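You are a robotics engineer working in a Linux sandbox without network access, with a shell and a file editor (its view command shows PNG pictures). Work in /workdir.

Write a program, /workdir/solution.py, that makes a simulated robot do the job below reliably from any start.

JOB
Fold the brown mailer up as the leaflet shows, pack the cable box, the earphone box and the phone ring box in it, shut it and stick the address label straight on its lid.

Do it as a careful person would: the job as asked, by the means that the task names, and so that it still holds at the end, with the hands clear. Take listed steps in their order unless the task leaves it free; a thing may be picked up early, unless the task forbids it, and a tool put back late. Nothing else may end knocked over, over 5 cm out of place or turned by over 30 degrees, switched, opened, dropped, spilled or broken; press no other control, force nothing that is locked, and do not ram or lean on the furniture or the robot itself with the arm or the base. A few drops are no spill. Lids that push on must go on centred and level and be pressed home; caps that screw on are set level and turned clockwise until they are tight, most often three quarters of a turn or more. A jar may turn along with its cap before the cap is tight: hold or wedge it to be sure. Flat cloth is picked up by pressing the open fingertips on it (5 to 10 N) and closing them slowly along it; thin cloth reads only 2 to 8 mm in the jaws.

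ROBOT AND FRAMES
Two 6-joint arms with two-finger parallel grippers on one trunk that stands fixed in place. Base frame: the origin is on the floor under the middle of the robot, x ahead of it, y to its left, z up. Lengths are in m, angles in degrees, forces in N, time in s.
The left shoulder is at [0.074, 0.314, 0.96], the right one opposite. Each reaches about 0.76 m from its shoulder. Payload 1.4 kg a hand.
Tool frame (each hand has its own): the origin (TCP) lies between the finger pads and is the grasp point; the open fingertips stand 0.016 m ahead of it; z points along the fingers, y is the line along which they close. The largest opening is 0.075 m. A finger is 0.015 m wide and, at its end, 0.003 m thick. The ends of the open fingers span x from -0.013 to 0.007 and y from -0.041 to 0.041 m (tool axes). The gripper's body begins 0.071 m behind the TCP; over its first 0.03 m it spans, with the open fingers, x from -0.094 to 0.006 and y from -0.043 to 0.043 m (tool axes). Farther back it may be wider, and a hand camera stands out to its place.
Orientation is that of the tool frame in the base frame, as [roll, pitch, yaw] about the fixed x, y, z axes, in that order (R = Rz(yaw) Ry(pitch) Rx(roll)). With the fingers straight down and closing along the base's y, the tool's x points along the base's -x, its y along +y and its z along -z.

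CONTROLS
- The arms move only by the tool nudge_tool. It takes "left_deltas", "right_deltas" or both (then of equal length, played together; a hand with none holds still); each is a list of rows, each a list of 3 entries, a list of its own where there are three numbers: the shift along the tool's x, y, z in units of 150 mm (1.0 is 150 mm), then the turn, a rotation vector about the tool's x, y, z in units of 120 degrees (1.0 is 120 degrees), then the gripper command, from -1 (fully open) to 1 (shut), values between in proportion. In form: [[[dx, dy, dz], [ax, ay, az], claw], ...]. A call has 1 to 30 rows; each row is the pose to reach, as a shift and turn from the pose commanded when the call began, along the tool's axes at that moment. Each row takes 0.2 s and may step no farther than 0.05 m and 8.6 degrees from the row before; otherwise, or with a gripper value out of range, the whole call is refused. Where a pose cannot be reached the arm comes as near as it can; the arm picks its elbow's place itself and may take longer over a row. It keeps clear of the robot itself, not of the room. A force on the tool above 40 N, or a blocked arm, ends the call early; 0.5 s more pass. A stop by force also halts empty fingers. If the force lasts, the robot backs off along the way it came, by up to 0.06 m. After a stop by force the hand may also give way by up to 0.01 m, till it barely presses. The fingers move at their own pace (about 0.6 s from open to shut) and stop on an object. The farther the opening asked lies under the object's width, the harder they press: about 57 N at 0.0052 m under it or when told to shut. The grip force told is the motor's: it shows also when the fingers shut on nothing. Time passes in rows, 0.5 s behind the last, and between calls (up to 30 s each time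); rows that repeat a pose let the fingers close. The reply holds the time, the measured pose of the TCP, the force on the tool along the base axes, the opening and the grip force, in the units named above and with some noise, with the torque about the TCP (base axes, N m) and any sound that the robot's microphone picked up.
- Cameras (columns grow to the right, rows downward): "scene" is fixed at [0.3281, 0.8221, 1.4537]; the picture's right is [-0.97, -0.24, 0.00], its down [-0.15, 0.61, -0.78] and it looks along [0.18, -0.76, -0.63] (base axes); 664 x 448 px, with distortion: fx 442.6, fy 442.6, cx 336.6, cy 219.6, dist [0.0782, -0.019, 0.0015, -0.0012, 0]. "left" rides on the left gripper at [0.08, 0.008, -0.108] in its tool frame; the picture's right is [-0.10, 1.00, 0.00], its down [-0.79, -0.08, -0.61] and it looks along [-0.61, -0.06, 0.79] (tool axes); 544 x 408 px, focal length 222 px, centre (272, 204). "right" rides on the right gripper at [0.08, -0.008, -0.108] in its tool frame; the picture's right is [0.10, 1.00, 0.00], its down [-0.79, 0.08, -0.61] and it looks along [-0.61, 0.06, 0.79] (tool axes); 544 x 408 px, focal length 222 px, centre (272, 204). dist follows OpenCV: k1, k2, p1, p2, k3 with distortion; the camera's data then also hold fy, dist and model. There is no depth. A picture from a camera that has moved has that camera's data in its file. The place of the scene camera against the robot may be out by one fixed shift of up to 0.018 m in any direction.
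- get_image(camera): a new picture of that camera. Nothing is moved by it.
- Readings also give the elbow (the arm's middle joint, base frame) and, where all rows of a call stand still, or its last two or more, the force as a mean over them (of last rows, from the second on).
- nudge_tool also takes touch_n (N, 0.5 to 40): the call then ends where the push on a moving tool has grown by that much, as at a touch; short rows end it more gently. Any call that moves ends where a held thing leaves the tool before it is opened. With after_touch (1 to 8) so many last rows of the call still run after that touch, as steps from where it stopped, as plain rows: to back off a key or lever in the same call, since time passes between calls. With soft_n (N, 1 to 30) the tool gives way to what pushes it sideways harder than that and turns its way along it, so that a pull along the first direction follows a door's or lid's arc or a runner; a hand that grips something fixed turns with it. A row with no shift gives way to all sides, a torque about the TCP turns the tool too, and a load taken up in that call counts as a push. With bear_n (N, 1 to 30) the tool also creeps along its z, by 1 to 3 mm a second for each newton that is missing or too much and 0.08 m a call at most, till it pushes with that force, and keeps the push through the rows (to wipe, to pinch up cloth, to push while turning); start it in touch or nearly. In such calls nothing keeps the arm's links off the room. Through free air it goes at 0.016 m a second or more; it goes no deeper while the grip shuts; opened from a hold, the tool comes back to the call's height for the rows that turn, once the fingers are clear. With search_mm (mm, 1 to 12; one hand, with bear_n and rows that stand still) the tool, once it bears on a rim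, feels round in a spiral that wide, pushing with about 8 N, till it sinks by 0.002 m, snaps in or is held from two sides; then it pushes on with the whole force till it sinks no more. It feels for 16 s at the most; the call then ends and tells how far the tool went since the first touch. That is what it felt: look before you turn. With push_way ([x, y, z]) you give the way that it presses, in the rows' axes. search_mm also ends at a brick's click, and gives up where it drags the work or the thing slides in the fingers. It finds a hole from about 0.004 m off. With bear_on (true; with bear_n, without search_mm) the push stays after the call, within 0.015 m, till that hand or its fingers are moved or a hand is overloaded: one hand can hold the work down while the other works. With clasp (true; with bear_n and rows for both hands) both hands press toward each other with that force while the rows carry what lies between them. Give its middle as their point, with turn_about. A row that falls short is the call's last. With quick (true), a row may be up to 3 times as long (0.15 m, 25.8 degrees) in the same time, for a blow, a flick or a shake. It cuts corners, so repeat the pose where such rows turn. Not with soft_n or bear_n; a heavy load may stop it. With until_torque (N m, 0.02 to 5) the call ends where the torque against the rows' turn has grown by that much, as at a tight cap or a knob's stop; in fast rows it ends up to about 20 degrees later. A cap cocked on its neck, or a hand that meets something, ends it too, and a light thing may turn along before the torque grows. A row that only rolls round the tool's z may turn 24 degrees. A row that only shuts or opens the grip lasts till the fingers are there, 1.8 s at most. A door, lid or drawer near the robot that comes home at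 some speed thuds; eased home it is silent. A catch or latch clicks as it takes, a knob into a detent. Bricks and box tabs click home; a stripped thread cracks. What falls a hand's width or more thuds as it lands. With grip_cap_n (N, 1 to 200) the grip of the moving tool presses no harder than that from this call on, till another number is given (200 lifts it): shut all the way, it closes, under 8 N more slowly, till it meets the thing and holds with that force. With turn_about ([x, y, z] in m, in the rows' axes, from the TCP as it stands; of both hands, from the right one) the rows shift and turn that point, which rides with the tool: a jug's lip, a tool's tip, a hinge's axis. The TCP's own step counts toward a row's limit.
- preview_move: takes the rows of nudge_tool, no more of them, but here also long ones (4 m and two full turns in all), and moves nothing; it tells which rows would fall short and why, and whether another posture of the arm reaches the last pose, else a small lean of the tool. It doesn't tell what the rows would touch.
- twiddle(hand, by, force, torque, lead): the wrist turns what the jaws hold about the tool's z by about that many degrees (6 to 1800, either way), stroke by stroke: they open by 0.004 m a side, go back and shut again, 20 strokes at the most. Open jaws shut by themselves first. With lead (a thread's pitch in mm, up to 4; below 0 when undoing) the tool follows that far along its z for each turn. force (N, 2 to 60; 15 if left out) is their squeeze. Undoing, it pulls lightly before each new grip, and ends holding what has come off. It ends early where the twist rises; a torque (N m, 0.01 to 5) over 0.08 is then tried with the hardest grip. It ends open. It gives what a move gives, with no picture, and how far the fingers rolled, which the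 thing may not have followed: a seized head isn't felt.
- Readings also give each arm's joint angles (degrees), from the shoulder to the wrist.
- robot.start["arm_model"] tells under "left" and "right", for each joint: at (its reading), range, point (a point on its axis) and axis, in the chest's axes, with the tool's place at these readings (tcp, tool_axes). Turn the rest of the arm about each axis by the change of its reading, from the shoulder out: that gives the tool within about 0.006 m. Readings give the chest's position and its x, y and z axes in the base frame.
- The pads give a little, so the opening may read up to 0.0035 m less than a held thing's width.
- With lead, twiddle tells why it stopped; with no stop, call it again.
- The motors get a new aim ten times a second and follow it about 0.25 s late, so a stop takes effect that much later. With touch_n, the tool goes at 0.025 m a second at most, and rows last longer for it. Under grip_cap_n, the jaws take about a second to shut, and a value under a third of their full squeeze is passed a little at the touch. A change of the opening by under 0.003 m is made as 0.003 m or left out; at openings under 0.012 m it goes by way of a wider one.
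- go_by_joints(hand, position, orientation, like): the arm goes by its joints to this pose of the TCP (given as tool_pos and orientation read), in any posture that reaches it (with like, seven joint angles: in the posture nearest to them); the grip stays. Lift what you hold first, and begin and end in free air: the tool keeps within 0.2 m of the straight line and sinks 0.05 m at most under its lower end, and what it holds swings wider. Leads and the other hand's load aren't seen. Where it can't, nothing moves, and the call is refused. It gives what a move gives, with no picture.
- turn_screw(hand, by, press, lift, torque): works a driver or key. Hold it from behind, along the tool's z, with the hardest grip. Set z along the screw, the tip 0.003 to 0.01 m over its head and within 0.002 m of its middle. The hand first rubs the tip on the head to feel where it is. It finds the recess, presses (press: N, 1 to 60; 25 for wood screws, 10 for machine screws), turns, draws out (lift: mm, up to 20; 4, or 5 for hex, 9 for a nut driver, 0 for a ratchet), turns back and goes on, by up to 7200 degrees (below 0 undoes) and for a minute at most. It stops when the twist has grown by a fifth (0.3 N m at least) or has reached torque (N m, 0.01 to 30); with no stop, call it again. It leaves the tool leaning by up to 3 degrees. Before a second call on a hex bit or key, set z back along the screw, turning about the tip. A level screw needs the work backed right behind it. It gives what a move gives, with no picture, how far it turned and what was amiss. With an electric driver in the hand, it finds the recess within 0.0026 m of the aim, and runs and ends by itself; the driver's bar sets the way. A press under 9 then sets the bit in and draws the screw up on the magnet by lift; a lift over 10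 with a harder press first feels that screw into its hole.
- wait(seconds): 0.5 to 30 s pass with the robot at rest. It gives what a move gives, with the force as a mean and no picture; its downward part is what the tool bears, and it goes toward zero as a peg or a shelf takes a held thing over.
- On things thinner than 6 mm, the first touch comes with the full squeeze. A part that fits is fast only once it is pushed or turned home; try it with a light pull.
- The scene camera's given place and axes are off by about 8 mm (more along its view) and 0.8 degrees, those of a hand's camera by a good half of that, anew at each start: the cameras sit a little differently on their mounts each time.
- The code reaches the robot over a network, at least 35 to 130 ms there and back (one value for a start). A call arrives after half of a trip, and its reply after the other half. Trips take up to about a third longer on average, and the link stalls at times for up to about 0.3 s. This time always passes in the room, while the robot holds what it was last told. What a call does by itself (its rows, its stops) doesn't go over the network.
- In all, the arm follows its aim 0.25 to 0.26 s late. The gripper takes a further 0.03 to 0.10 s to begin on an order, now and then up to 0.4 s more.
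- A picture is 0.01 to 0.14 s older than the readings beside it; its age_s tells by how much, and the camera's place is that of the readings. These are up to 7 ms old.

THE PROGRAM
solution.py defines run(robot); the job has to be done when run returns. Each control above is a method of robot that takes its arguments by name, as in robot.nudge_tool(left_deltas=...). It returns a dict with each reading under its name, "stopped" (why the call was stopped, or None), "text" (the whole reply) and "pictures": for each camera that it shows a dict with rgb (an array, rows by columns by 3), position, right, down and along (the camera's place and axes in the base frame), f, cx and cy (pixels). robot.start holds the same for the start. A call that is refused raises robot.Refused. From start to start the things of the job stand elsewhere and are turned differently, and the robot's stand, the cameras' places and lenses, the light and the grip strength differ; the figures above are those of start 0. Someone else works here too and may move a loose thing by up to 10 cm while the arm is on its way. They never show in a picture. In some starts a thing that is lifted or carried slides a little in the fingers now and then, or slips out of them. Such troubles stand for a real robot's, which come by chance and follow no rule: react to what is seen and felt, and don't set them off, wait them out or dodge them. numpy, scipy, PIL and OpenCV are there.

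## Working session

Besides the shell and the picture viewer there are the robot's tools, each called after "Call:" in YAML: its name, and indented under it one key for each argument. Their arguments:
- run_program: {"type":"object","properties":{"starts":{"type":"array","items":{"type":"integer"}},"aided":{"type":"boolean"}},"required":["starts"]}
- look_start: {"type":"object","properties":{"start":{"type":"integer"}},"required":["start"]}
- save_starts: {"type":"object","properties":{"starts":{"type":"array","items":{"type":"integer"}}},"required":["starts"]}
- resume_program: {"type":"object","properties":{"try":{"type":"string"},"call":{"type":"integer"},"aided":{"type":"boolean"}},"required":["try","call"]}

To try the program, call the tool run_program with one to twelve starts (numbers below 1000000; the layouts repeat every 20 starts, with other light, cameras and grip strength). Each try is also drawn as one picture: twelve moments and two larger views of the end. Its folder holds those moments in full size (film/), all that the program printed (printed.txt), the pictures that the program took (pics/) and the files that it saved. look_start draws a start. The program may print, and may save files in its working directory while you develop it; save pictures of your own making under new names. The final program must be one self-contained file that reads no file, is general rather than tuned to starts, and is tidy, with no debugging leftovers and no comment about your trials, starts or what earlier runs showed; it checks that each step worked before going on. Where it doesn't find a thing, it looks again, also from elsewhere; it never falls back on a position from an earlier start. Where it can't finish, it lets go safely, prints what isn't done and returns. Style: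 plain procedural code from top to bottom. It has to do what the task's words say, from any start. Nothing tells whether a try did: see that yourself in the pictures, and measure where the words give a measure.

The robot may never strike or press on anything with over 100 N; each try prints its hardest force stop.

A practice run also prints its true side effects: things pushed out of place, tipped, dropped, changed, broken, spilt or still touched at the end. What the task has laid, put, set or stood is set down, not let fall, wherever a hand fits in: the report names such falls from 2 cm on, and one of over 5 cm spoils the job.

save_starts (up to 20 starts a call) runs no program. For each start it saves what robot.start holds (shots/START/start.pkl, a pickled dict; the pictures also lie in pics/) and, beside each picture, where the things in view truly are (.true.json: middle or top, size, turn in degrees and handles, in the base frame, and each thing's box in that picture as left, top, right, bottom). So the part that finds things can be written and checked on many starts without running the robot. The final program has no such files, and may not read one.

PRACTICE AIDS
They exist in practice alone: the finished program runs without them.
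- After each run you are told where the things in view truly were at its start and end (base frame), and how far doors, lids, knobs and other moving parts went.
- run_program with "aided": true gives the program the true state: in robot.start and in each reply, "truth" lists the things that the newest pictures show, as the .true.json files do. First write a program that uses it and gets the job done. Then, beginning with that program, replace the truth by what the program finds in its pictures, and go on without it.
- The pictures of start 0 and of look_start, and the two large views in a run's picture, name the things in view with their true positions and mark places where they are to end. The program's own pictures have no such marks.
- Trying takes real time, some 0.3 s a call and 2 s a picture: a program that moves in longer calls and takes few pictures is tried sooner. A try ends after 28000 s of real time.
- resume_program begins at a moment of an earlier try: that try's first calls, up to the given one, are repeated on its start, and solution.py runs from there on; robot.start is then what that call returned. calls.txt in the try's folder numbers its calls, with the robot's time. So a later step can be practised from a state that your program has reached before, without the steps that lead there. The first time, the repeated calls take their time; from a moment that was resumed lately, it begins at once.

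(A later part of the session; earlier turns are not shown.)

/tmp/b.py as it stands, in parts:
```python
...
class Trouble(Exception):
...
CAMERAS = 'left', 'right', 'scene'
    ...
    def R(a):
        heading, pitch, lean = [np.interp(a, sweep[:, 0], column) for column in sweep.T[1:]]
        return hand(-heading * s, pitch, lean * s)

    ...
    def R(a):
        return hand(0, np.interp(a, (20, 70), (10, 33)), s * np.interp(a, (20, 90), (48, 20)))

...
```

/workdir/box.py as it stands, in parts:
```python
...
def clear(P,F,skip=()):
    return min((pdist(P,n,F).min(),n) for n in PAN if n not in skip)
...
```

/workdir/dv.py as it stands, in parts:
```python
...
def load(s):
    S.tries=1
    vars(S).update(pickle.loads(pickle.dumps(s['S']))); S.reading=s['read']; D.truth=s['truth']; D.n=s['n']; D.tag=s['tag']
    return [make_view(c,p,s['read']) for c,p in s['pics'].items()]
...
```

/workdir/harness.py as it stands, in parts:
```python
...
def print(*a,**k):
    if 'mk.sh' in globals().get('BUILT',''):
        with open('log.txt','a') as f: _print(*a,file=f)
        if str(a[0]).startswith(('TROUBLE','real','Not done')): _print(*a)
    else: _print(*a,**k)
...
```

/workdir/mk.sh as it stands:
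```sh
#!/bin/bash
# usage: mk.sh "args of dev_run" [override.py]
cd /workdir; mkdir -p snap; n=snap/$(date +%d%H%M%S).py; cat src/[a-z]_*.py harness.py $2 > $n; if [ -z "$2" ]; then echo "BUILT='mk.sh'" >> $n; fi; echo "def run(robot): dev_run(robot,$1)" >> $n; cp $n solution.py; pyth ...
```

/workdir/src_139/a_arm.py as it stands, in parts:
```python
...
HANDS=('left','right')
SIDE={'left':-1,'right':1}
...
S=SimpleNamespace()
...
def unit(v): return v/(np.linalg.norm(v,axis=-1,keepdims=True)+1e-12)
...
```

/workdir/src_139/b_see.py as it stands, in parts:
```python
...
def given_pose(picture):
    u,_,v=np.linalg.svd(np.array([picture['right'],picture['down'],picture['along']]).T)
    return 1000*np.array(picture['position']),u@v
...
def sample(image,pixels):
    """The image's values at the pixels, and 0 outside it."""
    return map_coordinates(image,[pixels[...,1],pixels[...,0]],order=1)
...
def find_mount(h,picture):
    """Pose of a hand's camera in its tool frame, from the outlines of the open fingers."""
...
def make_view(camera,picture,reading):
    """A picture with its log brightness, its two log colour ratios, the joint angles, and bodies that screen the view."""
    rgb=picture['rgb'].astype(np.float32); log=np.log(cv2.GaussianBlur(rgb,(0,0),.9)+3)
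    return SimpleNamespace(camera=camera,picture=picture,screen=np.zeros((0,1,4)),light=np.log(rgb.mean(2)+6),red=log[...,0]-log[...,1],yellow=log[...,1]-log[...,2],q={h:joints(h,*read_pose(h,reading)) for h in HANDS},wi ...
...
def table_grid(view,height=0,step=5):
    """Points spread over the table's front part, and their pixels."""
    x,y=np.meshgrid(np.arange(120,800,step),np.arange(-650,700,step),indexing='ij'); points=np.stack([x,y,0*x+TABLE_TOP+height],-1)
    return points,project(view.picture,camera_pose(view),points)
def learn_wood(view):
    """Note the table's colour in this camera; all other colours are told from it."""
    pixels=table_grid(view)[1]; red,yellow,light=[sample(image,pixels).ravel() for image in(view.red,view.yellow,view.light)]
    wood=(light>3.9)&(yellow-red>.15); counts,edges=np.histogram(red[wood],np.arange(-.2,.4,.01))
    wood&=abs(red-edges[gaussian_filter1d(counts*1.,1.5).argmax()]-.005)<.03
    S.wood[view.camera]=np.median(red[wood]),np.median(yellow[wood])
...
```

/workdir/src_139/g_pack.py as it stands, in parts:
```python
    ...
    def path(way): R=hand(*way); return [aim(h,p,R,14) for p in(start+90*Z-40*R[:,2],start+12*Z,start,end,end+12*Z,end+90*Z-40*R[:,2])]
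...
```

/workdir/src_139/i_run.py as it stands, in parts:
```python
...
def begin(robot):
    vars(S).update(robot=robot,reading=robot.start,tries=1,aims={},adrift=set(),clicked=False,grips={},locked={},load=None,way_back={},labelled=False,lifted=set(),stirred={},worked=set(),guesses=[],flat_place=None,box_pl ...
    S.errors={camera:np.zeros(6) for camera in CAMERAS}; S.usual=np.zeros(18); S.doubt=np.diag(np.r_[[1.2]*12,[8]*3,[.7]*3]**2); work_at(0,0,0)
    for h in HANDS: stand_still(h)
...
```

View /workdir/v/b.png

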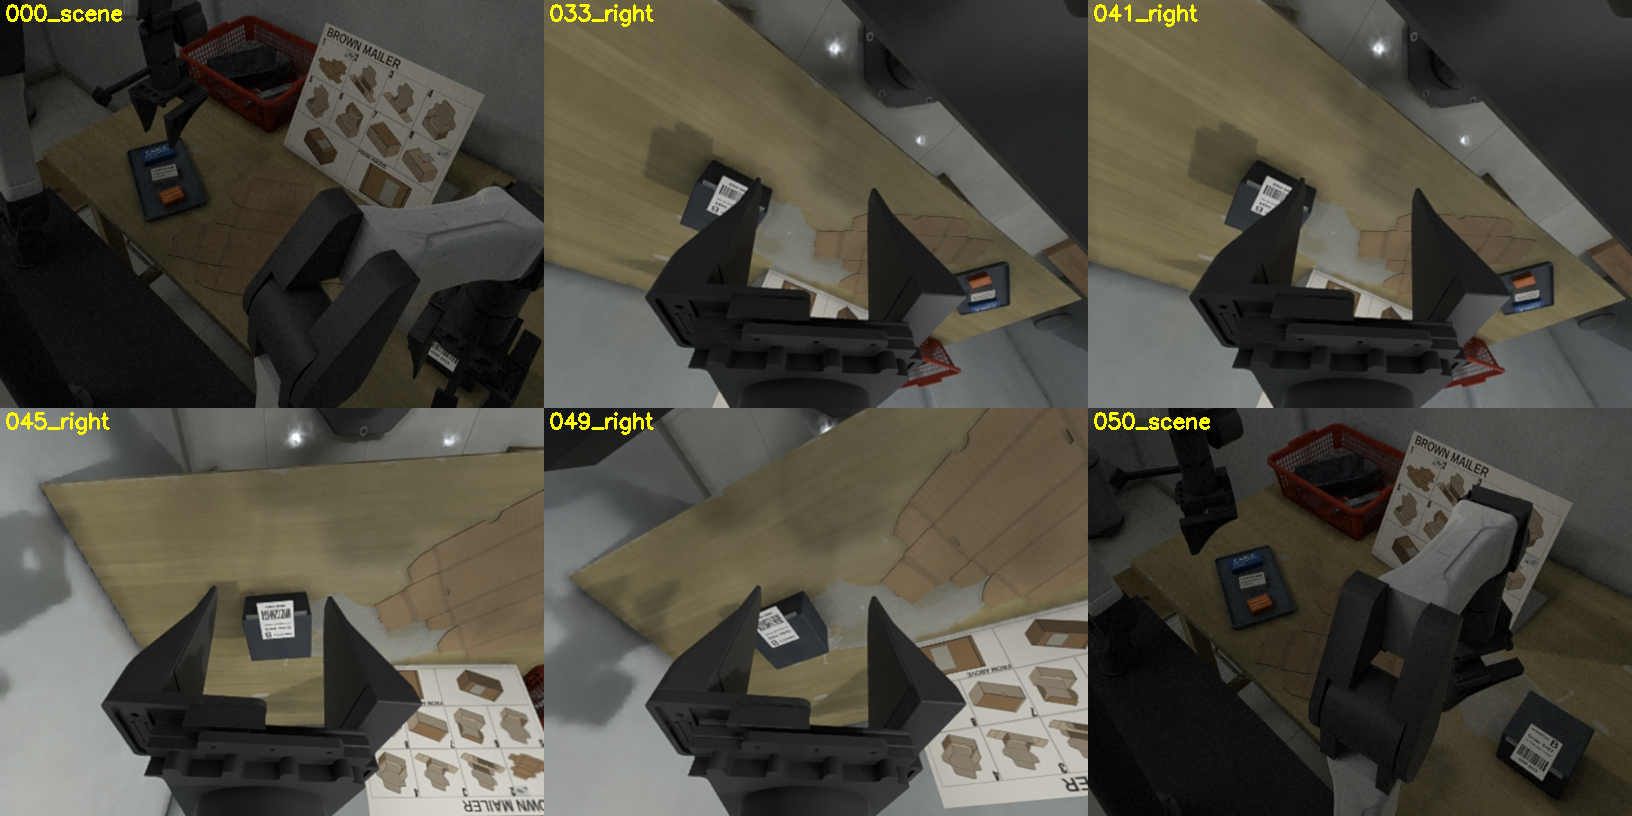

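```bash
cd /workdir; sed -n 185,228p src/b_see.py; sed -n 1,8p src/c_move.py; cat dv.py; cat runs/139_start718/calls.txt | sed -n 1,5p; grep -n "def push_flap" -A22 src/f_walls.py; grep -n "def lift_flap" -A16 src/f_walls.py
```

```text
def standing(x):
    """The frame of a thing at x, y, yaw and height."""
    return rot(Z,x[2])[None],np.array([[x[0],x[1],TABLE_TOP+x[3]]])
def tilted(size,x):
    """The frame of a block at x, y, yaw and height that is then tilted about its middle, along and across."""
    turn=rot(Z,x[2])@rot(Y,x[4])@rot(X,x[5])
    return turn[None],(np.array([x[0],x[1],TABLE_TOP+x[3]])+size[2]/2*(Z-turn[:,2]))[None]
"## Colours"
def table_grid(view,height=0,step=5):
    """Points spread over the table's front part, and their pixels."""
    x,y=np.meshgrid(np.arange(120,800,step),np.arange(-650,700,step),indexing='ij'); points=np.stack([x,y,0*x+TABLE_TOP+height],-1)
    return points,project(view.picture,camera_pose(view),points)
def learn_wood(view):
    """Note the table's colour in this camera; all other colours are told from it."""
    pixels=table_grid(view)[1]; red,yellow,light=[sample(image,pixels).ravel() for image in(view.red,view.yellow,view.light)]
    wood=(light>3.9)&(yellow-red>.15); counts,edges=np.histogram(red[wood],np.arange(-.2,.4,.01))
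    wood&=abs(red-edges[gaussian_filter1d(counts*1.,1.5).argmax()]-.005)<.03
    S.wood[view.camera]=np.median(red[wood]),np.median(yellow[wood])
def tint(view): return view.red-S.wood[view.camera][0],view.yellow-S.wood[view.camera][1],cv2.GaussianBlur(view.light,(0,0),.8)
def all_of(*tests): return np.clip(np.minimum.reduce(tests),-1,1)
def card_mask(view):
    """1 where the picture shows card, -1 where it shows something else, and 0 where it is too dark to tell."""
    red,_,light=tint(view)
    return all_of((red-.0425)/.034,(.36-red)/.04)*np.clip((light-3.3)/.4,0,1)
def blue_mask(view):
    red,yellow,_=tint(view)
    return all_of((-.76-red-yellow)/.12)
def orange_mask(view):
    red,yellow,_=tint(view)
    return all_of((red-.22)/.08,(yellow-.6*red+.3)/.1)
def white_mask(view):
    red,yellow,light=tint(view)
    return all_of((-.17-yellow)/.05,np.maximum(np.minimum((red+yellow+.425)/.035,(light-3.95)/.15),(light-4.75)/.15),(red+yellow+.6)/.05)
def label_mask(view):
    """White that is brighter than the table."""
    red,yellow,light=tint(view); wood=np.median(np.r_[4.6,light[(abs(red)<.03)&(abs(yellow)<.05)&(light>3.5)]])
    return all_of((-.15-yellow)/.06,(cv2.morphologyEx(light,cv2.MORPH_CLOSE,np.ones((3,3)))-wood-.05)/.2)
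def slate_mask(view):
    """The dark, bluish grey of the tray and the feeder."""
    red,yellow,light=tint(view)
    return all_of((-.38-red-yellow)/.06,(4.6-light)/.2)
def paper_mask(view):
    red,yellow,light=tint(view)
    return all_of((red+yellow+.35)/.03,np.maximum((-.1-yellow)/.05,(red-.04)/.03),(light-4.2)/.2)
"## Moving"
def call(name,**arguments):
    try: reply=getattr(S.robot,name)(**arguments)
    except S.robot.Refused as error: raise Trouble('%s was refused: %s'%(name,error))
    if 'left_tool_pos' in reply: S.reading=reply
    S.clicked=S.clicked or 'click' in str(reply.get('heard'))
    dbg(note(name,reply))
    return reply
import sys,glob,pickle,json,time,os
for _f in sorted(glob.glob('/workdir/src/[a-z]_*.py'))+['/workdir/harness.py']: exec(compile(open(_f).read(),_f,'exec'))
def shots(run,start): return pickle.load(open('/workdir/runs/%03d_start%d/shots.pkl'%(run,start),'rb'))
def load(s):
    S.tries=1
    vars(S).update(pickle.loads(pickle.dumps(s['S']))); S.reading=s['read']; D.truth=s['truth']; D.n=s['n']; D.tag=s['tag']
    return [make_view(c,p,s['read']) for c,p in s['pics'].items()]
def bgr(p): return (255*(p['rgb'][...,::-1]/255.)**.7).astype(np.uint8).copy()
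def overlay(views,scale=1,masks=None):
    clues,found,d=S.clues; i=0; out=[]
    for v,c in zip(views,clues):
        im=cv2.resize(bgr(v.picture) if masks is None else cv2.cvtColor(((masks(v)+1)*100).astype(np.uint8),8),None,fx=2,fy=2)
        for k in range(len(c.seen)):
            p=(c.centre[k]+d[i]*c.normal[k]+.5)*2-.5; e=c.normal[k][::-1]*[1,-1]*4
            cv2.line(im,tuple(((p-e)*16).astype(int)),tuple(((p+e)*16).astype(int)),((0,255,0) if c.outline[k] else (255,255,0)) if found[i] else ((0,0,255) if c.outline[k] else (255,0,255)),1,cv2.LINE_AA,4); i+=1
        if v.camera=='scene' and len(c.seen): im=cv2.resize(cv2.getRectSubPix(im,(544,408),tuple(2*c.centre.mean(0))),None,fx=2,fy=2)
        out.append(cv2.resize(im,(int(544*scale),int(408*scale)),interpolation=cv2.INTER_AREA))
    return out
def save(I,n=3):
    while len(I)%n and len(I)>n: I.append(I[0]*0)
    cv2.imwrite('/workdir/v/a.png',np.vstack([np.hstack(I[i:i+n]) for i in range(0,len(I),n)]))
def replay(s):
    """repeat a saved look"""
    global pictures
    views=load(s); old=pictures; pictures=lambda *c:views
    try: look(s['args'].get('expected',{}),*s['args'].get('others',()))
    except Trouble as e: print(e)
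    pictures=old
    return views
1 0.1 s preview_move
2 1.4 s nudge_tool
3 2.3 s go_by_joints
4 3.2 s go_by_joints
5 3.3 s preview_move
101:def push_flap():
102-    """Reach under the flap and push it up."""
103-    if S.fold['back']>28: return
104-    lift_flap(); h='right'; angle=S.fold['back']; p=on('flap',0,228)*[1,1,0]+2*Z; R=hand(0,20-angle/5,50); go(h,aim(h,p+[100,0,70],R,0))
105-    pin('left',[(-58,y,56) for y in(0,-5)],25,(0,1),[under_flap(a,1) for a in(50,78)],[lifted(80)],250*Y)
106-    go(h,aim(h,p+88*X,R),aim(h,p+48*X,R),step=12); go(h,*[under_flap(a,1) for a in np.linspace(angle+12,78,6)],step=25); rest(10)
107-    go(h,*[under_flap(a,0) for a in(60,45,28)],step=22); unpin('left'); look({'back':40},{'back':angle})
108-    require(S.fold['back']>28,'the back wall did not come up')
109-def pin_side(path,folds): pin('left',[(-175,5,75),(-190,5,75),(-194,13,56)],23,(0,.5),path,[lifted(angle) for angle in(90,110,125,137)]+folds,headings=[90])
110-def fold_back():
111-    if S.fold['back']>66: return
112-    h='right'; angle=S.fold['back']; pin_side([under_flap(136,1)],[])
113-    start=under_flap(angle-20,0); right=work_frame()[1][:,0]
114-    if where(h)[0][0]>100: go(h,offset(start,100*right+70*Z),offset(start,80*right+4*Z))
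115-    go(h,start); go(h,*[under_flap(a,1) for a in np.linspace(angle,136,7)]); rest(15)
116-    go(h,*[under_flap(a,0) for a in(115,90,62)],step=25); p,R=where(h); go(h,aim(h,p+70*X,R)); unpin('left'); park('left')
117-    look({'back':78},{'back':angle}); require(S.fold['back']>66,'the back wall does not stand')
118-def over_flap(angle,spot,away=0):
119-    return touch('right','flap',(0,spot),{'back':angle,'lid':0},hand(0,np.interp(angle,(35,85),(28,18)),20),0,60,away=away,face=-1)
120-def rock():
121-    """Tip the mailer onto its back wall, so that the front wall sticks up."""
122-    h='right'; angle=S.fold['back']+.7*S.fold['lid']
123-    go(h,aim(h,(120,-20,225),hand(0,14,25),60),over_flap(angle+8,262,35),over_flap(angle+8,241,5))
86:def lift_flap():
87-    """Raise the flap off the table by the friction of one finger against its edge."""
88-    h,tip,squeeze='right',fingertip(-1,60),-5.5*X
89-    if S.fold['back']>5: return
90-    def at_edge(angle,pitch,force,lift=0,level=1.5):
91-        p=on('flap',72.5,228,fold=lifted(angle))
92-        return aim(h,p+(level-1.5)*Z,hand(0,pitch+min(angle,22),8),60,tip,force+lift*unit(np.cross(X,p-[0,51.5,1.5])))
93-    pitch=best(range(10,31,5),lambda pitch:room(h,at_edge(0,pitch,squeeze),60)[:1]+[60-pitch]); R=hand(0,pitch,8)
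94-    pin('left',[(x,38,75) for x in(-45,-65,-90)],30,-squeeze[:2]/2,[at_edge(angle,pitch,squeeze) for angle in(0,30)],[lifted(30)],-500*Z,60,[0])
95-    go(h,aim(h,(80,228,55),R,60,tip),step=40); look(); trim=settle(h,np.array([80,228,12.]),R,60,tip)*[1,1,0]
96-    go(h,aim(h,trim+[80,228,-4],R,60,tip),step=4); edge=np.array([72.5,228,where(h,tip)[0][2]]); give=compliance(h,edge,R,tip)[2]
97-    go(h,aim(h,edge,R,60,tip,squeeze-Z*(give@squeeze+3)/give[2]),step=8); go(h,at_edge(0,pitch,squeeze,0,edge[2]),step=5)
98-    go(h,*[at_edge(angle,pitch,squeeze,.5,edge[2]) for angle in range(5,31,5)],step=25); rest(10)
99-    go(h,at_edge(30,pitch,5*X)); unpin('left'); go(h,aim(h,(170,205,110),hand(0,17,50),0)); look({'back':9,'lid':0},{'back':0})
100-    require(S.fold['back']>5,'the flap did not come up')
101-def push_flap():
102-    """Reach under the flap and push it up."""
```

```bash
cd /workdir; cat harness.py | head -90; ls shots | head -80; grep -l leaflet k*.py
```

```text
# development hooks: truth comparison, saving of state and pictures
import glob,pickle,os,sys,time,traceback
np.set_printoptions(precision=1,suppress=True,linewidth=200)
D=SimpleNamespace(n=0,truth={},shots=[],step=0,key=None,tag='')
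TRUE={'front wall':'front','back wall':'back','lid':'lid','tuck flap':'flap'}
for _h in HANDS:
    for _a,_b in(('front ear','front ear'),('back ear','back ear'),('outer wall','outer'),('wall top','top'),('inner wall','inner'),('lid wing','wing')): TRUE[_h+' '+_a]=_h+' '+_b
_print=print
def print(*a,**k):
    if 'mk.sh' in globals().get('BUILT',''):
        with open('log.txt','a') as f: _print(*a,file=f)
        if str(a[0]).startswith(('TROUBLE','real','Not done')): _print(*a)
    else: _print(*a,**k)
def short(n): return n if ' ' not in n else ''.join(w[0] for w in n.split())
def dbg(*a): pass
def audit(*a): pass
def note(name,r):
    D.n+=1
    if name in('nudge_tool','wait'):
        f=sys._getframe(2)
        while f.f_code.co_name in('go','move','rest','settle','_rest'): f=f.f_back
        T=getattr(D,'trace',None)
        if T is None: T=D.trace=open('trace.txt','w',1)
        try: _print(D.n,'%s:%d'%(f.f_code.co_name,f.f_lineno),*['%s %s F%s w%.1f'%(h[0],where(h)[0].round().astype(int),(np.array(r[h+'_ft_force'])@work_frame()[1]).round().astype(int),opening(h)) for h in HANDS],file=T)
        except Exception: pass
    if r.get('heard'): print('   heard',r['heard'])
    if r.get('stopped'): print('   stop',r['stopped'][:70])
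    new={TRUE.get(t['name'][13:],t['name']):dict(t,t=D.n) for t in r.get('truth',[])}; D.truth.update(new)
    if 'brown mailer' in new and new['brown mailer']['tilt']<2:
        b=new['brown mailer']
        for n,kids,e in(('back',('lid','left back ear','right back ear'),Y),('front',('left front ear','right front ear'),-Y),('left outer',('left top',),-X),('right outer',('right top',),X)):
            k=next((k for k in kids if k in new),None)
            if n not in new and k:
                p=(np.array(new[k]['pivot'])-b['centre'])@rot(Z,b['yaw'])*1000; D.truth[n]=dict(t=D.n,now=(np.degrees(np.arctan2(p[2],p@e-(51.5 if e[1] else 88.3)))+90)%360-90)
def state(): return pickle.loads(pickle.dumps({k:v for k,v in vars(S).items() if k not in('robot','clues','reading')}))
def keep(views):
    f=sys._getframe(2); chain=[]
    while f and f.f_code.co_name not in('run','attempt') and len(chain)<3: chain.append(f.f_code.co_name); f=f.f_back
    D.tag='<'.join(chain)
    D.shots.append(dict(tag=D.tag,n=D.n,pics={v.camera:v.picture for v in views},read={k:v for k,v in S.reading.items() if k not in('pictures','truth','text')},truth=dict(D.truth),S=state(),args={k:v for k,v in sys._getframe(2).f_locals.items() if k in('expected','others')}))
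def true_place(T):
    b=T['brown mailer']; pose=np.r_[np.array(b['centre'][:2])*1000,b['yaw']]
    if b['tilt']>30: pose[:2]+=(rot(Z,b['yaw'])@Y)[:2]*51.5*(np.cos(np.radians(b['tilt']))-1)
    return pose,b['tilt']
def verdict(result,T,n):
    out=['%d/%d'%(result.found,result.missed)]; fold=dict(zip(FOLDS,result.x[3:]))
    if 'brown mailer' not in T: return out+[result.x[:3].round(),*['%s=%.0f'%(short(k),v) for k,v in fold.items() if abs(v)>8]]
    pose,tilt=true_place(T); out+=[pose.round().astype(int),'e',(result.x[:3]-pose).round().astype(int)]
    if tilt>1: out.append('tilt=%.0f(%+.0f)'%(tilt,fold['rock']-tilt))
    for k in HINGES:
        if k in T and T[k]['t']>n-4:
            d=fold[k]-T[k]['now']; old=D.__dict__.setdefault('shown',{})
            o=old.get(k,(0,0))
            if abs(d-o[1])>(12 if k[-3:] in('top','ner') else 5) or abs(T[k]['now']-o[0])>5: out.append('%s=%.0f(%+.0f)'%(short(k),T[k]['now'],d)); old[k]=T[k]['now'],d
    return out
def judge(result,views):
    v=verdict(result,D.truth,D.n); key=np.r_[v[1],v[3]] if len(v)>3 and isinstance(v[2],str) and v[2]=='e' else None; last=getattr(D,'last',None)
    if key is None or last is None or len(v)>4 or abs(key-last).max()>4 or not result.good or result.missed>.15*result.found: print(' ',len(D.shots)-1,D.tag[5:].split('<')[0],*v,'' if result.good else 'BAD'); D.last=key
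def judge_thing(name,result):
    t=D.truth.get({'label':'address label','mailer':'brown mailer'}.get(name,name)); x=result.x[:3]
    e=x-[t['centre'][0]*1000,t['centre'][1]*1000,t['yaw']] if t else 0*x; e[2]=(e[2]+90)%180-90
    print(' ',len(D.shots)-1,name,'%d/%d'%(result.found,result.missed),result.x[:6].round().astype(int),*(['e',e.round().astype(int),'z %.0f'%(t['centre'][2]*1000-758),'tilt',t['tilt']] if t else []),'' if result.good else 'BAD')
def judge_held(name,result): print(' ',len(D.shots)-1,'held',name,'%d/%d'%(result.found,result.missed),result.x)
def peek(tag=''):
    views=pictures('scene'); T=D.truth
    if 'brown mailer' in T:
        pose,tilt=true_place(T); print('   peek',len(D.shots)-1,tag,pose.round().astype(int),'z%.0f tilt %.0f'%(T['brown mailer']['centre'][2]*1000,tilt),*['%s=%.0f'%(short(k),T[k]['now']) for k in HINGES if k in T and T[k]['t']==D.n and abs(T[k]['now']-S.fold[k])>11])
_rest=rest
def rest(t):
    _rest(t)
    if t>=4 and 'brown mailer' in D.truth: peek(sys._getframe(1).f_code.co_name)
def snag(e): print('   snag',['%s:%d'%(f.name,f.lineno) for f in traceback.extract_tb(e.__traceback__)][1:5]); peek('snag')
def checkpoint(k,name):
    call('wait',seconds=.5); D.step=k; print('== %d %s call %d t %.0f'%(k,name,D.n,S.reading['clock']))
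    pickle.dump((state(),D.n,k,D.truth),open('/workdir/st/n_%.2f_%.0f_%.0f.pkl'%(S.reading['clock'],*1000*np.array(S.reading['chest position'][:2])),'wb'))
def restore(robot):
    begin(robot); note('start',robot.start); D.n=0
    if robot.start['clock']<.4: return 0
    def off(f): 
        a=pickle.load(open(f,'rb'))[0]['aims']
        return sum(np.linalg.norm(a[h].pose[0]-read_pose(h,robot.start)[0]) for h in HANDS)
    fs=[f for f in glob.glob('/workdir/st/n_*.pkl') if abs(float(f.split('_')[1])-robot.start['clock'])<.26]
    f=min(fs,key=lambda f:abs(float(f.split('_')[1])-robot.start['clock'])*100+off(f)); st,D.n,k,D.truth=pickle.load(open(f,'rb')); vars(S).update(st); S.stirred=dict(S.stirred) if isinstance(S.stirred,dict) else {}; print('resumed',f)
    return k
def dev_run(robot,last=99,retry=False):
    first=restore(robot); t0=time.time(); last=last if last>=0 else first-last-1
    try:
        for k,(step,*a) in enumerate(STEPS):
            if first<=k<=last: checkpoint(k,' '.join([step.__name__,*a])); attempt(step,*a) if retry else step(*a)
        checkpoint(min(last+1,len(STEPS)),'end')
0
1
10
11
12
13
14
15
16
17
18
19
2
3
4
5
6
7
8
9
k10.py
k15.py
```

```bash
cd /workdir; cat runs/139_start701/pics/045_right.json; cat runs/139_start701/pics/046_scene.json; cat k15.py; sed -n 1,70p src/a_arm.py | cut -c1-220; nproc; ls runs | tail -30
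```

```text
{"position": [0.2169, -0.3456, 1.1072], "right": [0.1074, 0.9941, -0.0153], "down": [0.7909, -0.0761, 0.6072], "along": [0.6024, -0.0773, -0.7944], "f": 222.2, "cx": 272.0, "cy": 204.0, "age_s": 0.053}{"position": [-0.0498, -0.439, 1.5397], "right": [0.6785, -0.7346, 0.0], "down": [-0.5062, -0.4676, -0.7247], "along": [0.5323, 0.4917, -0.6891], "f": 569.7, "cx": 336.6, "cy": 219.6, "fy": 569.7, "dist": [0.0782, -0.019, 0.0015, -0.0012, 0], "model": "radial", "age_s": 0.025}from dv import *
import dv
from multiprocessing import Pool
tint0=dv.tint
def tint1(view):
    red,yellow,light=tint0(view)
    return red,yellow,light+4.6-np.median(np.r_[4.6,light[(abs(red)<.03)&(abs(yellow)<.05)&(light>3.5)]])
def job(d):
    sh=pickle.load(open(d+'/shots.pkl','rb')); out=[]; k=0; npk=0
    for i,s in enumerate(sh):
        row=[]
        if s['tag']=='locate<survey':
            k+=1
            if k==1: continue
            f=find_tray if 'left' in s['pics'] else find_leaflet
            for t in(tint0,tint1):
                dv.tint=t; views=load(s); res=f(views); row.append('%3d/%2d%s%5.0f%5.0f%4.0f'%(res.found,res.missed,' ' if res.good else '!',*res.x[:3]))
            out.append('%d %s %s'%(i,f.__name__[5:9],' | '.join(row)))
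    return d[5:]+' '+'    '.join(out)
ds=[d for d in sorted(glob.glob('runs/101_*')+glob.glob('runs/103_*')+glob.glob('runs/112_*')) if os.path.exists(d+'/shots.pkl')]
with Pool(2) as p:
    for o in p.map(job,ds): print(o)
"""Fold the brown mailer, pack three boxes in it, shut it and stick the address label on its lid.

Lengths are in mm, angles in degrees and forces in N. Hand poses are given in a work frame that stands on
the table under the thing in hand. For the mailer its X points right and its Y to the back wall.
"""
import itertools
import re
from types import SimpleNamespace
import cv2
import numpy as np
from scipy.ndimage import gaussian_filter1d, map_coordinates
from scipy.optimize import least_squares
from scipy.spatial.transform import Rotation
X,Y,Z=np.eye(3)
HANDS=('left','right')
SIDE={'left':-1,'right':1}
OTHER={'left':'right','right':'left'}
TABLE_TOP=750.
"# Everything that is known about the robot and the scene."
S=SimpleNamespace()
class Trouble(Exception):
    """A step did not work."""
"## Arms"
JOINT_AXES=np.array([Z,Y,Y,Y,-Z,X])
JOINT_POINTS=np.array([(60,0,919),(80,0,960),(80,0,1224),(325,0,1284),(399,0,1284),(434,0,1284.)])
JOINT_ZERO=np.array([0,0,90,0,90,0.])
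JOINT_LOW=np.array([-148,-88,2,-88,2,-118.])
JOINT_HIGH=np.array([173,118,175,88,178,118.])
"# N mm per radian."
JOINT_STIFFNESS=np.array([80,80,80,10,10,10.])*1000
DOWN=np.diag([-1.,1,-1])
"# Points of the hand: between the fingertips and between the pads."
TIP=np.array([0,0,16.])
PAD=np.array([0,0,4.])
def unit(v): return v/(np.linalg.norm(v,axis=-1,keepdims=True)+1e-12)
def rot(axis,degrees):
    """Rotation matrix for a turn about a unit axis."""
    x,y,z=axis; k=np.array([[0,-z,y],[z,0,-x],[-y,x,0.]]); t=np.radians(degrees)
    return np.eye(3)+np.sin(t)*k+(1-np.cos(t))*k@k
def arm(h,q):
    """Pose of the tool at joint angles q, with each joint's place, axis and link orientation."""
    s=SIDE[h]; R,t=np.eye(3),-300.*s*Y; places,axes,links=[],[],[]
    for i,(axis,point) in enumerate(zip(JOINT_AXES,JOINT_POINTS)):
        axis=axis*(s if i in(0,4,5) else 1); places.append(R@point+t); axes.append(R@axis)
        R=R@rot(axis,q[i]-JOINT_ZERO[i]); t=places[-1]-R@point; links.append(R)
    return R@[565.3,0,1240]+t,R@np.array([Z,Y,-X]),np.array(places),np.array(axes),links
def joints(h,p,R):
    """Joint angles, elbow up, for a pose of the tool, or None where it is too far."""
    s=SIDE[h]; z=R[:,2]; wrist=p-44*R[:,0]-166.3*z-[60,-300*s,960]
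    turn=np.arctan2(wrist[1],wrist[0]); out=np.array([np.cos(turn),np.sin(turn),0]); across=np.array([-out[1],out[0],0])
    link=unit(z-across*(z@across)); wrist=wrist-74*link; r,height=wrist@out-20,wrist[2]
    upper,fore,far=264,np.hypot(245,60),np.hypot(r,height)
    if far>=upper+fore: return None
    q2=np.pi/2-np.arctan2(height,r)-np.arccos(np.clip((upper**2+far**2-fore**2)/(2*upper*far),-1,1))
    slope=np.arctan2(60,245)-np.arctan2(height-upper*np.cos(q2),r-upper*np.sin(q2))
    q4=(np.arctan2(-link[2],link@out)-slope+np.pi)%(2*np.pi)-np.pi
    x=np.cross(across,link); q6=s*np.arctan2(R[:,0]@np.cross(z,x),R[:,0]@x)
    return np.degrees([s*turn,q2,slope-q2+np.pi/2,q4,np.pi/2-s*np.arcsin(np.clip(z@across,-1,1)),q6])
def slack(h,p,R):
    """How far the joints are from their limits at this pose, and the elbow from being straight."""
    q=joints(h,p,R)
    return -99 if q is None else min(*(q-JOINT_LOW),*(JOINT_HIGH-q),(q[2]-13.8)**2/150)
def read_pose(h,reading): return 1000*np.array(reading[h+'_tool_pos']),Rotation.from_euler('xyz',reading[h+'_orientation'],degrees=True).as_matrix()
"## Shapes"
"# Blocks round the right arm as (link, x from, x to, y from, y to, z from, z to); the first three follow the opening."
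ARM_BLOCKS=np.array([(0,-15,8,-42,42,-10,16),(0,-50,8,-52,52,-40,-10),(0,-92,8,-62,62,-72,-48),(0,-96,8,-44,44,-103,-70),(0,-74,-14,-28,28,-190,-100),(0,62,100,-28,12,-140,-88),(0,0,70,-16,6,-125,-105),(1,-28,45,-26,26,-
"# A finger's sections as (z, x of its sloping side, thickness); its straight side is at x = 6.5."
FINGER_SECTIONS=np.array([(-70,-80,24),(-53,-62,22),(-43,-53,18.5),(-33,-44,14.5),(-24,-36,10.5),(-15.5,-29,7),(-8,-23,5.2),(-1,-16.8,4.3),(5,-11.4,3.6),(10,-6.9,3.3),(13,-1.5,3.2),(16,1,3.2)])
def finger_points():
    """Points spread over the finger on the side of +y, with the jaws shut."""
2
133_start209
134_start209
135_start600
135_start601
135_start602
135_start605
135_start607
135_start609
135_start611
135_start613
135_start615
135_start616
135_start617
135_start618
136_start618
137_start618
138_start501
138_start618
139_start700
139_start701
139_start703
139_start705
139_start706
139_start708
139_start710
139_start712
139_start714
139_start715
139_start717
139_start718
```

```bash
cd /workdir; cat > un.py <<'E'
from dv import *
import dv
def pic(f):
    d=json.load(open(f[:-3]+'json')); d['rgb']=cv2.imread(f)[...,::-1].copy(); return d
def tool(h,p):
    s=SIDE[h]; right=unit(np.array([.0974*s,.9952,0])); along=np.array([-.6093,.0596*s,.7908]); along=unit(along-right*(along@right))
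    m,M=np.array([79.8,-8*s,-107.8]),np.array([right,np.cross(along,right),along]).T
    c,C=given_pose(p); R=C@M.T
    return {h+'_tool_pos':(c-R@m)/1000,h+'_orientation':Rotation.from_matrix(R).as_euler('xyz',degrees=True),h+'_gripper_width':.075}
def groups(d):
    """pictures taken in consecutive calls, with readings made from the cameras' poses"""
    fs=sorted(glob.glob(d+'/pics/*.png'),key=lambda f:int(os.path.basename(f).split('_')[0])); G=[]; last=-9
    for f in fs:
        n,c=os.path.basename(f)[:-4].split('_'); n=int(n)
        if n>last+1 or c in G[-1][1]: G.append((n,{}))
        G[-1][1][c]=f; last=n
    return G
class Start: pass
def views_of(g,reading):
    P={c:pic(f) for c,f in g.items()}
    for h in HANDS:
        if h in P: reading.update(tool(h,P[h]))
    S.reading=dict(reading)
    return [dv.make_view(c,P[c],reading) for c in CAMERAS if c in P]
def boot(d,mounts=True):
    G=groups(d); reading={}; r=Start(); vars(S).clear()
    P={c:pic(f) for c,f in G[0][1].items()}
    for h in HANDS: reading.update(tool(h,P[h]))
    r.start=dict(reading); dv.begin(r); views=views_of(G[1][1],reading)
    for v in views[:2]: S.mounts[v.camera]=dv.find_mount(v.camera,v.picture|{'rgb':np.maximum(v.picture['rgb'],P[v.camera]['rgb'])})
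    return G,reading,views
UN=[d for r in(102,113,123,135,139) for d in sorted(glob.glob('/workdir/runs/%d_start*'%r))]
E
cat > k33.py <<'E'
from un import *
from multiprocessing import Pool
def job(d):
    G,reading,views=boot(d); out=[]
    for v in views:
        learn_wood(v); px=table_grid(v)[1]; red,yellow,light=[sample(i,px).ravel() for i in(v.red,v.yellow,v.light)]
        w=(yellow-red>.15)&(light>3.2)&(abs(red-S.wood[v.camera][0])<.04)
        out.append('%s %.2f %.2f L%.2f n%5d/%5d p99 %3d'%(v.camera[0],*S.wood[v.camera],np.median(light[w]),(w&(light>3.9)).sum(),w.sum(),np.percentile(v.picture['rgb'].mean(2),99)))
    return d[-12:]+' '+' | '.join(out)
with Pool(2) as p:
    for o in p.map(job,UN): print(o)
E
time python3 k33.py
```

```text
102_start100 l 0.07 0.31 L4.64 n12293/12476 p99 185 | r 0.12 0.33 L4.62 n11624/11826 p99 125 | s 0.10 0.32 L4.51 n15117/15163 p99 162
102_start101 l 0.09 0.30 L4.69 n11490/11540 p99 205 | r 0.05 0.28 L4.75 n11943/12009 p99 159 | s 0.05 0.27 L4.44 n12068/12156 p99 174
102_start103 l 0.06 0.29 L4.52 n11303/11486 p99 136 | r 0.09 0.32 L4.56 n10789/11030 p99 172 | s 0.08 0.33 L4.45 n 9612/ 9676 p99 161
102_start104 l 0.07 0.29 L4.62 n 9863/ 9953 p99 169 | r 0.03 0.25 L4.64 n 9828/ 9861 p99 206 | s 0.08 0.29 L4.50 n12915/12967 p99 196
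102_start105 l 0.03 0.31 L4.49 n13706/13900 p99 160 | r 0.01 0.28 L4.44 n13061/13323 p99 151 | s 0.04 0.32 L4.18 n11299/11654 p99 157
102_start106 l 0.07 0.29 L4.65 n11442/11511 p99 170 | r 0.08 0.32 L4.48 n12147/12316 p99 152 | s 0.12 0.35 L4.49 n 8232/ 8355 p99 183
102_start108 l 0.08 0.33 L4.75 n10116/10160 p99 177 | r 0.03 0.28 L4.68 n13003/13086 p99 176 | s 0.11 0.32 L4.58 n10816/10826 p99 195
102_start110 l 0.06 0.30 L4.46 n12079/12299 p99 130 | r 0.10 0.34 L4.60 n11237/11455 p99 155 | s 0.10 0.34 L4.46 n12940/13285 p99 182
102_start114 l 0.10 0.35 L4.38 n11068/11260 p99 151 | r 0.07 0.34 L4.54 n12964/13193 p99 165 | s 0.10 0.35 L4.46 n12362/12392 p99 198
102_start115 l 0.06 0.36 L4.69 n10799/11247 p99 186 | r 0.08 0.34 L4.50 n 9326/ 9585 p99 194 | s 0.08 0.34 L4.52 n11210/11256 p99 207
102_start117 l 0.05 0.31 L4.62 n11991/12095 p99 165 | r 0.09 0.32 L4.55 n11526/11644 p99 154 | s 0.06 0.29 L4.45 n 8423/ 8632 p99 175
102_start118 l 0.07 0.29 L4.64 n10121/10169 p99 175 | r 0.09 0.32 L4.81 n11416/11452 p99 197 | s 0.09 0.31 L4.57 n13278/13291 p99 198
113_start400 l 0.11 0.34 L4.62 n11384/11589 p99 165 | r 0.12 0.34 L4.65 n12165/12380 p99 128 | s 0.11 0.34 L4.53 n14405/14676 p99 169
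113_start402 l 0.11 0.33 L4.62 n10832/10857 p99 159 | r 0.09 0.31 L4.59 n12407/12513 p99 168 | s 0.11 0.34 L4.54 n11581/11783 p99 184
113_start405 l 0.08 0.30 L4.69 n12776/12839 p99 198 | r 0.06 0.30 L4.59 n12466/12566 p99 183 | s 0.07 0.31 L4.54 n14644/14680 p99 194
113_start407 l 0.06 0.32 L4.35 n12520/12664 p99 152 | r 0.05 0.33 L4.54 n13826/14207 p99 176 | s 0.10 0.33 L4.32 n14816/14924 p99 184
113_start409 l 0.03 0.27 L4.82 n12004/12022 p99 235 | r 0.05 0.28 L4.71 n10693/10719 p99 197 | s 0.05 0.28 L4.49 n12026/12097 p99 197
113_start411 l 0.09 0.32 L4.75 n12925/12988 p99 186 | r 0.11 0.35 L4.55 n11924/12100 p99 143 | s 0.09 0.34 L4.56 n14197/14317 p99 184
113_start412 l 0.09 0.33 L4.85 n12936/12987 p99 232 | r 0.07 0.30 L4.72 n11932/11991 p99 204 | s 0.10 0.32 L4.71 n11933/11938 p99 224
113_start413 l 0.08 0.36 L4.64 n 9982/10270 p99 180 | r 0.10 0.36 L4.64 n11715/11797 p99 188 | s 0.12 0.38 L4.65 n11888/11943 p99 201
113_start416 l 0.09 0.34 L4.74 n11553/11621 p99 199 | r 0.11 0.36 L4.52 n10756/10887 p99 151 | s 0.09 0.35 L4.42 n12889/13047 p99 164
113_start417 l 0.05 0.32 L4.66 n13178/13362 p99 185 | r 0.07 0.35 L4.48 n12448/12748 p99 148 | s 0.07 0.33 L4.59 n 9061/ 9261 p99 208
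113_start418 l 0.06 0.29 L4.65 n 9476/ 9539 p99 186 | r 0.08 0.30 L4.76 n12317/12327 p99 194 | s 0.07 0.30 L4.57 n15059/15078 p99 196
113_start419 l 0.04 0.30 L4.41 n11000/11166 p99 146 | r 0.06 0.31 L4.66 n12426/12516 p99 173 | s 0.06 0.31 L4.48 n12690/12854 p99 176
123_start501 l 0.05 0.25 L4.81 n11733/11766 p99 209 | r 0.03 0.27 L4.74 n11111/11171 p99 192 | s 0.04 0.26 L4.58 n14096/14101 p99 205
123_start503 l 0.05 0.28 L4.74 n10973/11084 p99 176 | r 0.09 0.29 L4.55 n 9191/ 9347 p99 175 | s 0.06 0.28 L4.78 n 8597/ 8605 p99 212
123_start504 l 0.10 0.36 L4.61 n10531/10739 p99 161 | r 0.02 0.32 L4.53 n10064/10741 p99 176 | s 0.07 0.33 L4.50 n10285/10323 p99 192
123_start506 l 0.11 0.31 L4.53 n10765/10805 p99 190 | r 0.17 0.37 L4.51 n11624/11671 p99 167 | s 0.14 0.35 L4.39 n13095/13134 p99 192
123_start508 l 0.11 0.35 L4.60 n 9400/ 9510 p99 152 | r 0.05 0.31 L4.46 n12404/12587 p99 186 | s 0.09 0.34 L4.51 n10824/11083 p99 174
123_start509 l 0.07 0.25 L4.71 n10201/10215 p99 162 | r 0.09 0.32 L4.70 n10701/10761 p99 191 | s 0.04 0.25 L4.69 n12029/12056 p99 210
123_start510 l 0.15 0.37 L4.58 n10813/10878 p99 136 | r 0.06 0.32 L4.51 n11178/11474 p99 139 | s 0.08 0.34 L4.48 n 8743/ 8935 p99 165
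123_start511 l 0.10 0.30 L4.32 n 8566/ 8579 p99 145 | r 0.16 0.36 L4.53 n11230/11317 p99 149 | s 0.09 0.33 L4.15 n10880/12271 p99 149
123_start512 l 0.08 0.30 L4.61 n12068/12102 p99 176 | r 0.09 0.31 L4.55 n10640/10697 p99 173 | s 0.04 0.27 L4.44 n 7798/ 7913 p99 181
123_start514 l 0.05 0.27 L4.55 n11964/12118 p99 143 | r 0.08 0.30 L4.54 n11517/11601 p99 162 | s 0.06 0.29 L4.45 n12394/12437 p99 189
123_start515 l 0.04 0.27 L4.73 n11915/11981 p99 188 | r 0.09 0.29 L4.49 n 8048/ 8193 p99 178 | s 0.07 0.29 L4.36 n 3434/ 3717 p99 192
123_start519 l 0.05 0.27 L4.65 n12538/12582 p99 172 | r 0.07 0.30 L4.72 n12643/12705 p99 180 | s 0.09 0.36 L4.69 n15001/15046 p99 218
135_start600 l 0.12 0.37 L4.54 n13100/13294 p99 146 | r 0.19 0.39 L4.65 n11359/11520 p99 128 | s 0.07 0.33 L4.45 n12018/12170 p99 159
135_start601 l 0.09 0.30 L4.70 n10691/10724 p99 187 | r 0.07 0.28 L4.67 n10063/10115 p99 185 | s 0.11 0.31 L4.60 n13135/13136 p99 191
135_start602 l 0.13 0.34 L4.68 n11821/11834 p99 177 | r 0.11 0.30 L4.59 n 9631/ 9642 p99 136 | s 0.02 0.26 L4.67 n11865/11869 p99 195
135_start605 l 0.07 0.29 L4.53 n14446/14514 p99 143 | r 0.11 0.30 L4.79 n12669/12691 p99 205 | s 0.06 0.31 L4.63 n14180/14287 p99 190
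135_start607 l 0.21 0.38 L4.65 n 6778/ 6781 p99 176 | r 0.12 0.31 L4.54 n11851/11890 p99 136 | s 0.11 0.32 L4.48 n12006/12020 p99 179
135_start609 l 0.09 0.30 L4.46 n11475/11505 p99 128 | r 0.09 0.32 L4.39 n11085/11213 p99 155 | s 0.13 0.33 L4.43 n10100/10137 p99 166
135_start611 l 0.09 0.31 L4.41 n11751/11826 p99 147 | r 0.07 0.30 L4.55 n12606/12699 p99 168 | s 0.06 0.30 L4.50 n13238/13244 p99 199
135_start613 l 0.12 0.36 L4.54 n 9496/ 9689 p99 184 | r 0.04 0.31 L4.61 n11511/11629 p99 201 | s 0.07 0.32 L4.50 n12799/12826 p99 190
135_start615 l 0.20 0.38 L4.69 n 9175/ 9212 p99 172 | r 0.09 0.33 L4.67 n 9087/ 9157 p99 204 | s 0.07 0.32 L4.56 n10091/10170 p99 212
135_start616 l 0.11 0.31 L4.52 n10418/10432 p99 138 | r 0.09 0.28 L4.52 n10401/10415 p99 148 | s 0.10 0.32 L4.49 n11315/11321 p99 174
135_start617 l 0.09 0.30 L4.32 n12290/12360 p99 145 | r 0.13 0.32 L4.58 n10441/10472 p99 185 | s 0.13 0.32 L4.43 n 8856/ 8856 p99 197
135_start618 l 0.10 0.34 L4.56 n10353/10485 p99 168 | r 0.12 0.37 L4.74 n12130/12197 p99 186 | s 0.13 0.35 L4.58 n13278/13314 p99 208
139_start700 l 0.12 0.30 L4.44 n10275/10325 p99 127 | r 0.16 0.35 L4.37 n10971/11156 p99 119 | s 0.12 0.29 L4.54 n 8616/ 8891 p99 168
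139_start701 l 0.08 0.33 L4.56 n11872/12011 p99 155 | r 0.07 0.30 L4.58 n11987/12076 p99 140 | s 0.10 0.38 L4.02 n 8170/10551 p99 109
139_start703 l 0.06 0.33 L4.32 n11455/11771 p99 115 | r 0.10 0.36 L4.56 n10153/10527 p99 158 | s 0.01 0.33 L4.48 n 9272/ 9599 p99 175
139_start705 l 0.08 0.31 L4.68 n11878/11911 p99 186 | r 0.08 0.29 L4.60 n12384/12429 p99 170 | s 0.11 0.31 L4.41 n12717/12732 p99 172
139_start706 l 0.04 0.30 L4.73 n11800/11861 p99 182 | r 0.09 0.33 L4.82 n12250/12276 p99 192 | s 0.09 0.32 L4.63 n15524/15527 p99 218
139_start708 l 0.08 0.32 L4.45 n10945/11041 p99 154 | r 0.13 0.35 L4.49 n12389/12516 p99 149
139_start710 l 0.09 0.35 L4.63 n11763/11960 p99 182 | r 0.06 0.32 L4.64 n10750/11022 p99 147 | s 0.09 0.38 L4.66 n14315/14353 p99 198
139_start712 l 0.13 0.32 L4.77 n11439/11443 p99 219 | r 0.07 0.29 L4.73 n11654/11668 p99 204 | s 0.08 0.31 L4.42 n 9422/ 9501 p99 181
139_start714 l 0.07 0.32 L4.78 n12168/12211 p99 184 | r 0.08 0.33 L4.65 n13508/13573 p99 167 | s 0.07 0.34 L4.52 n12368/12404 p99 227
139_start715 l 0.12 0.29 L4.69 n 7977/ 7996 p99 154 | r 0.09 0.28 L4.68 n 7606/ 7617 p99 207 | s 0.12 0.30 L4.56 n 6680/ 6695 p99 196
139_start717 l 0.06 0.30 L4.49 n12432/12535 p99 172 | r 0.07 0.33 L4.50 n12204/12372 p99 140 | s 0.09 0.36 L4.47 n 8895/ 9157 p99 183
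139_start718 l 0.06 0.31 L4.68 n10075/10182 p99 197 | r 0.04 0.31 L4.69 n11853/11970 p99 166 | s 0.07 0.34 L4.44 n10932/11092 p99 155
real	0m13.353s
user	0m22.938s
sys	0m0.573s
```

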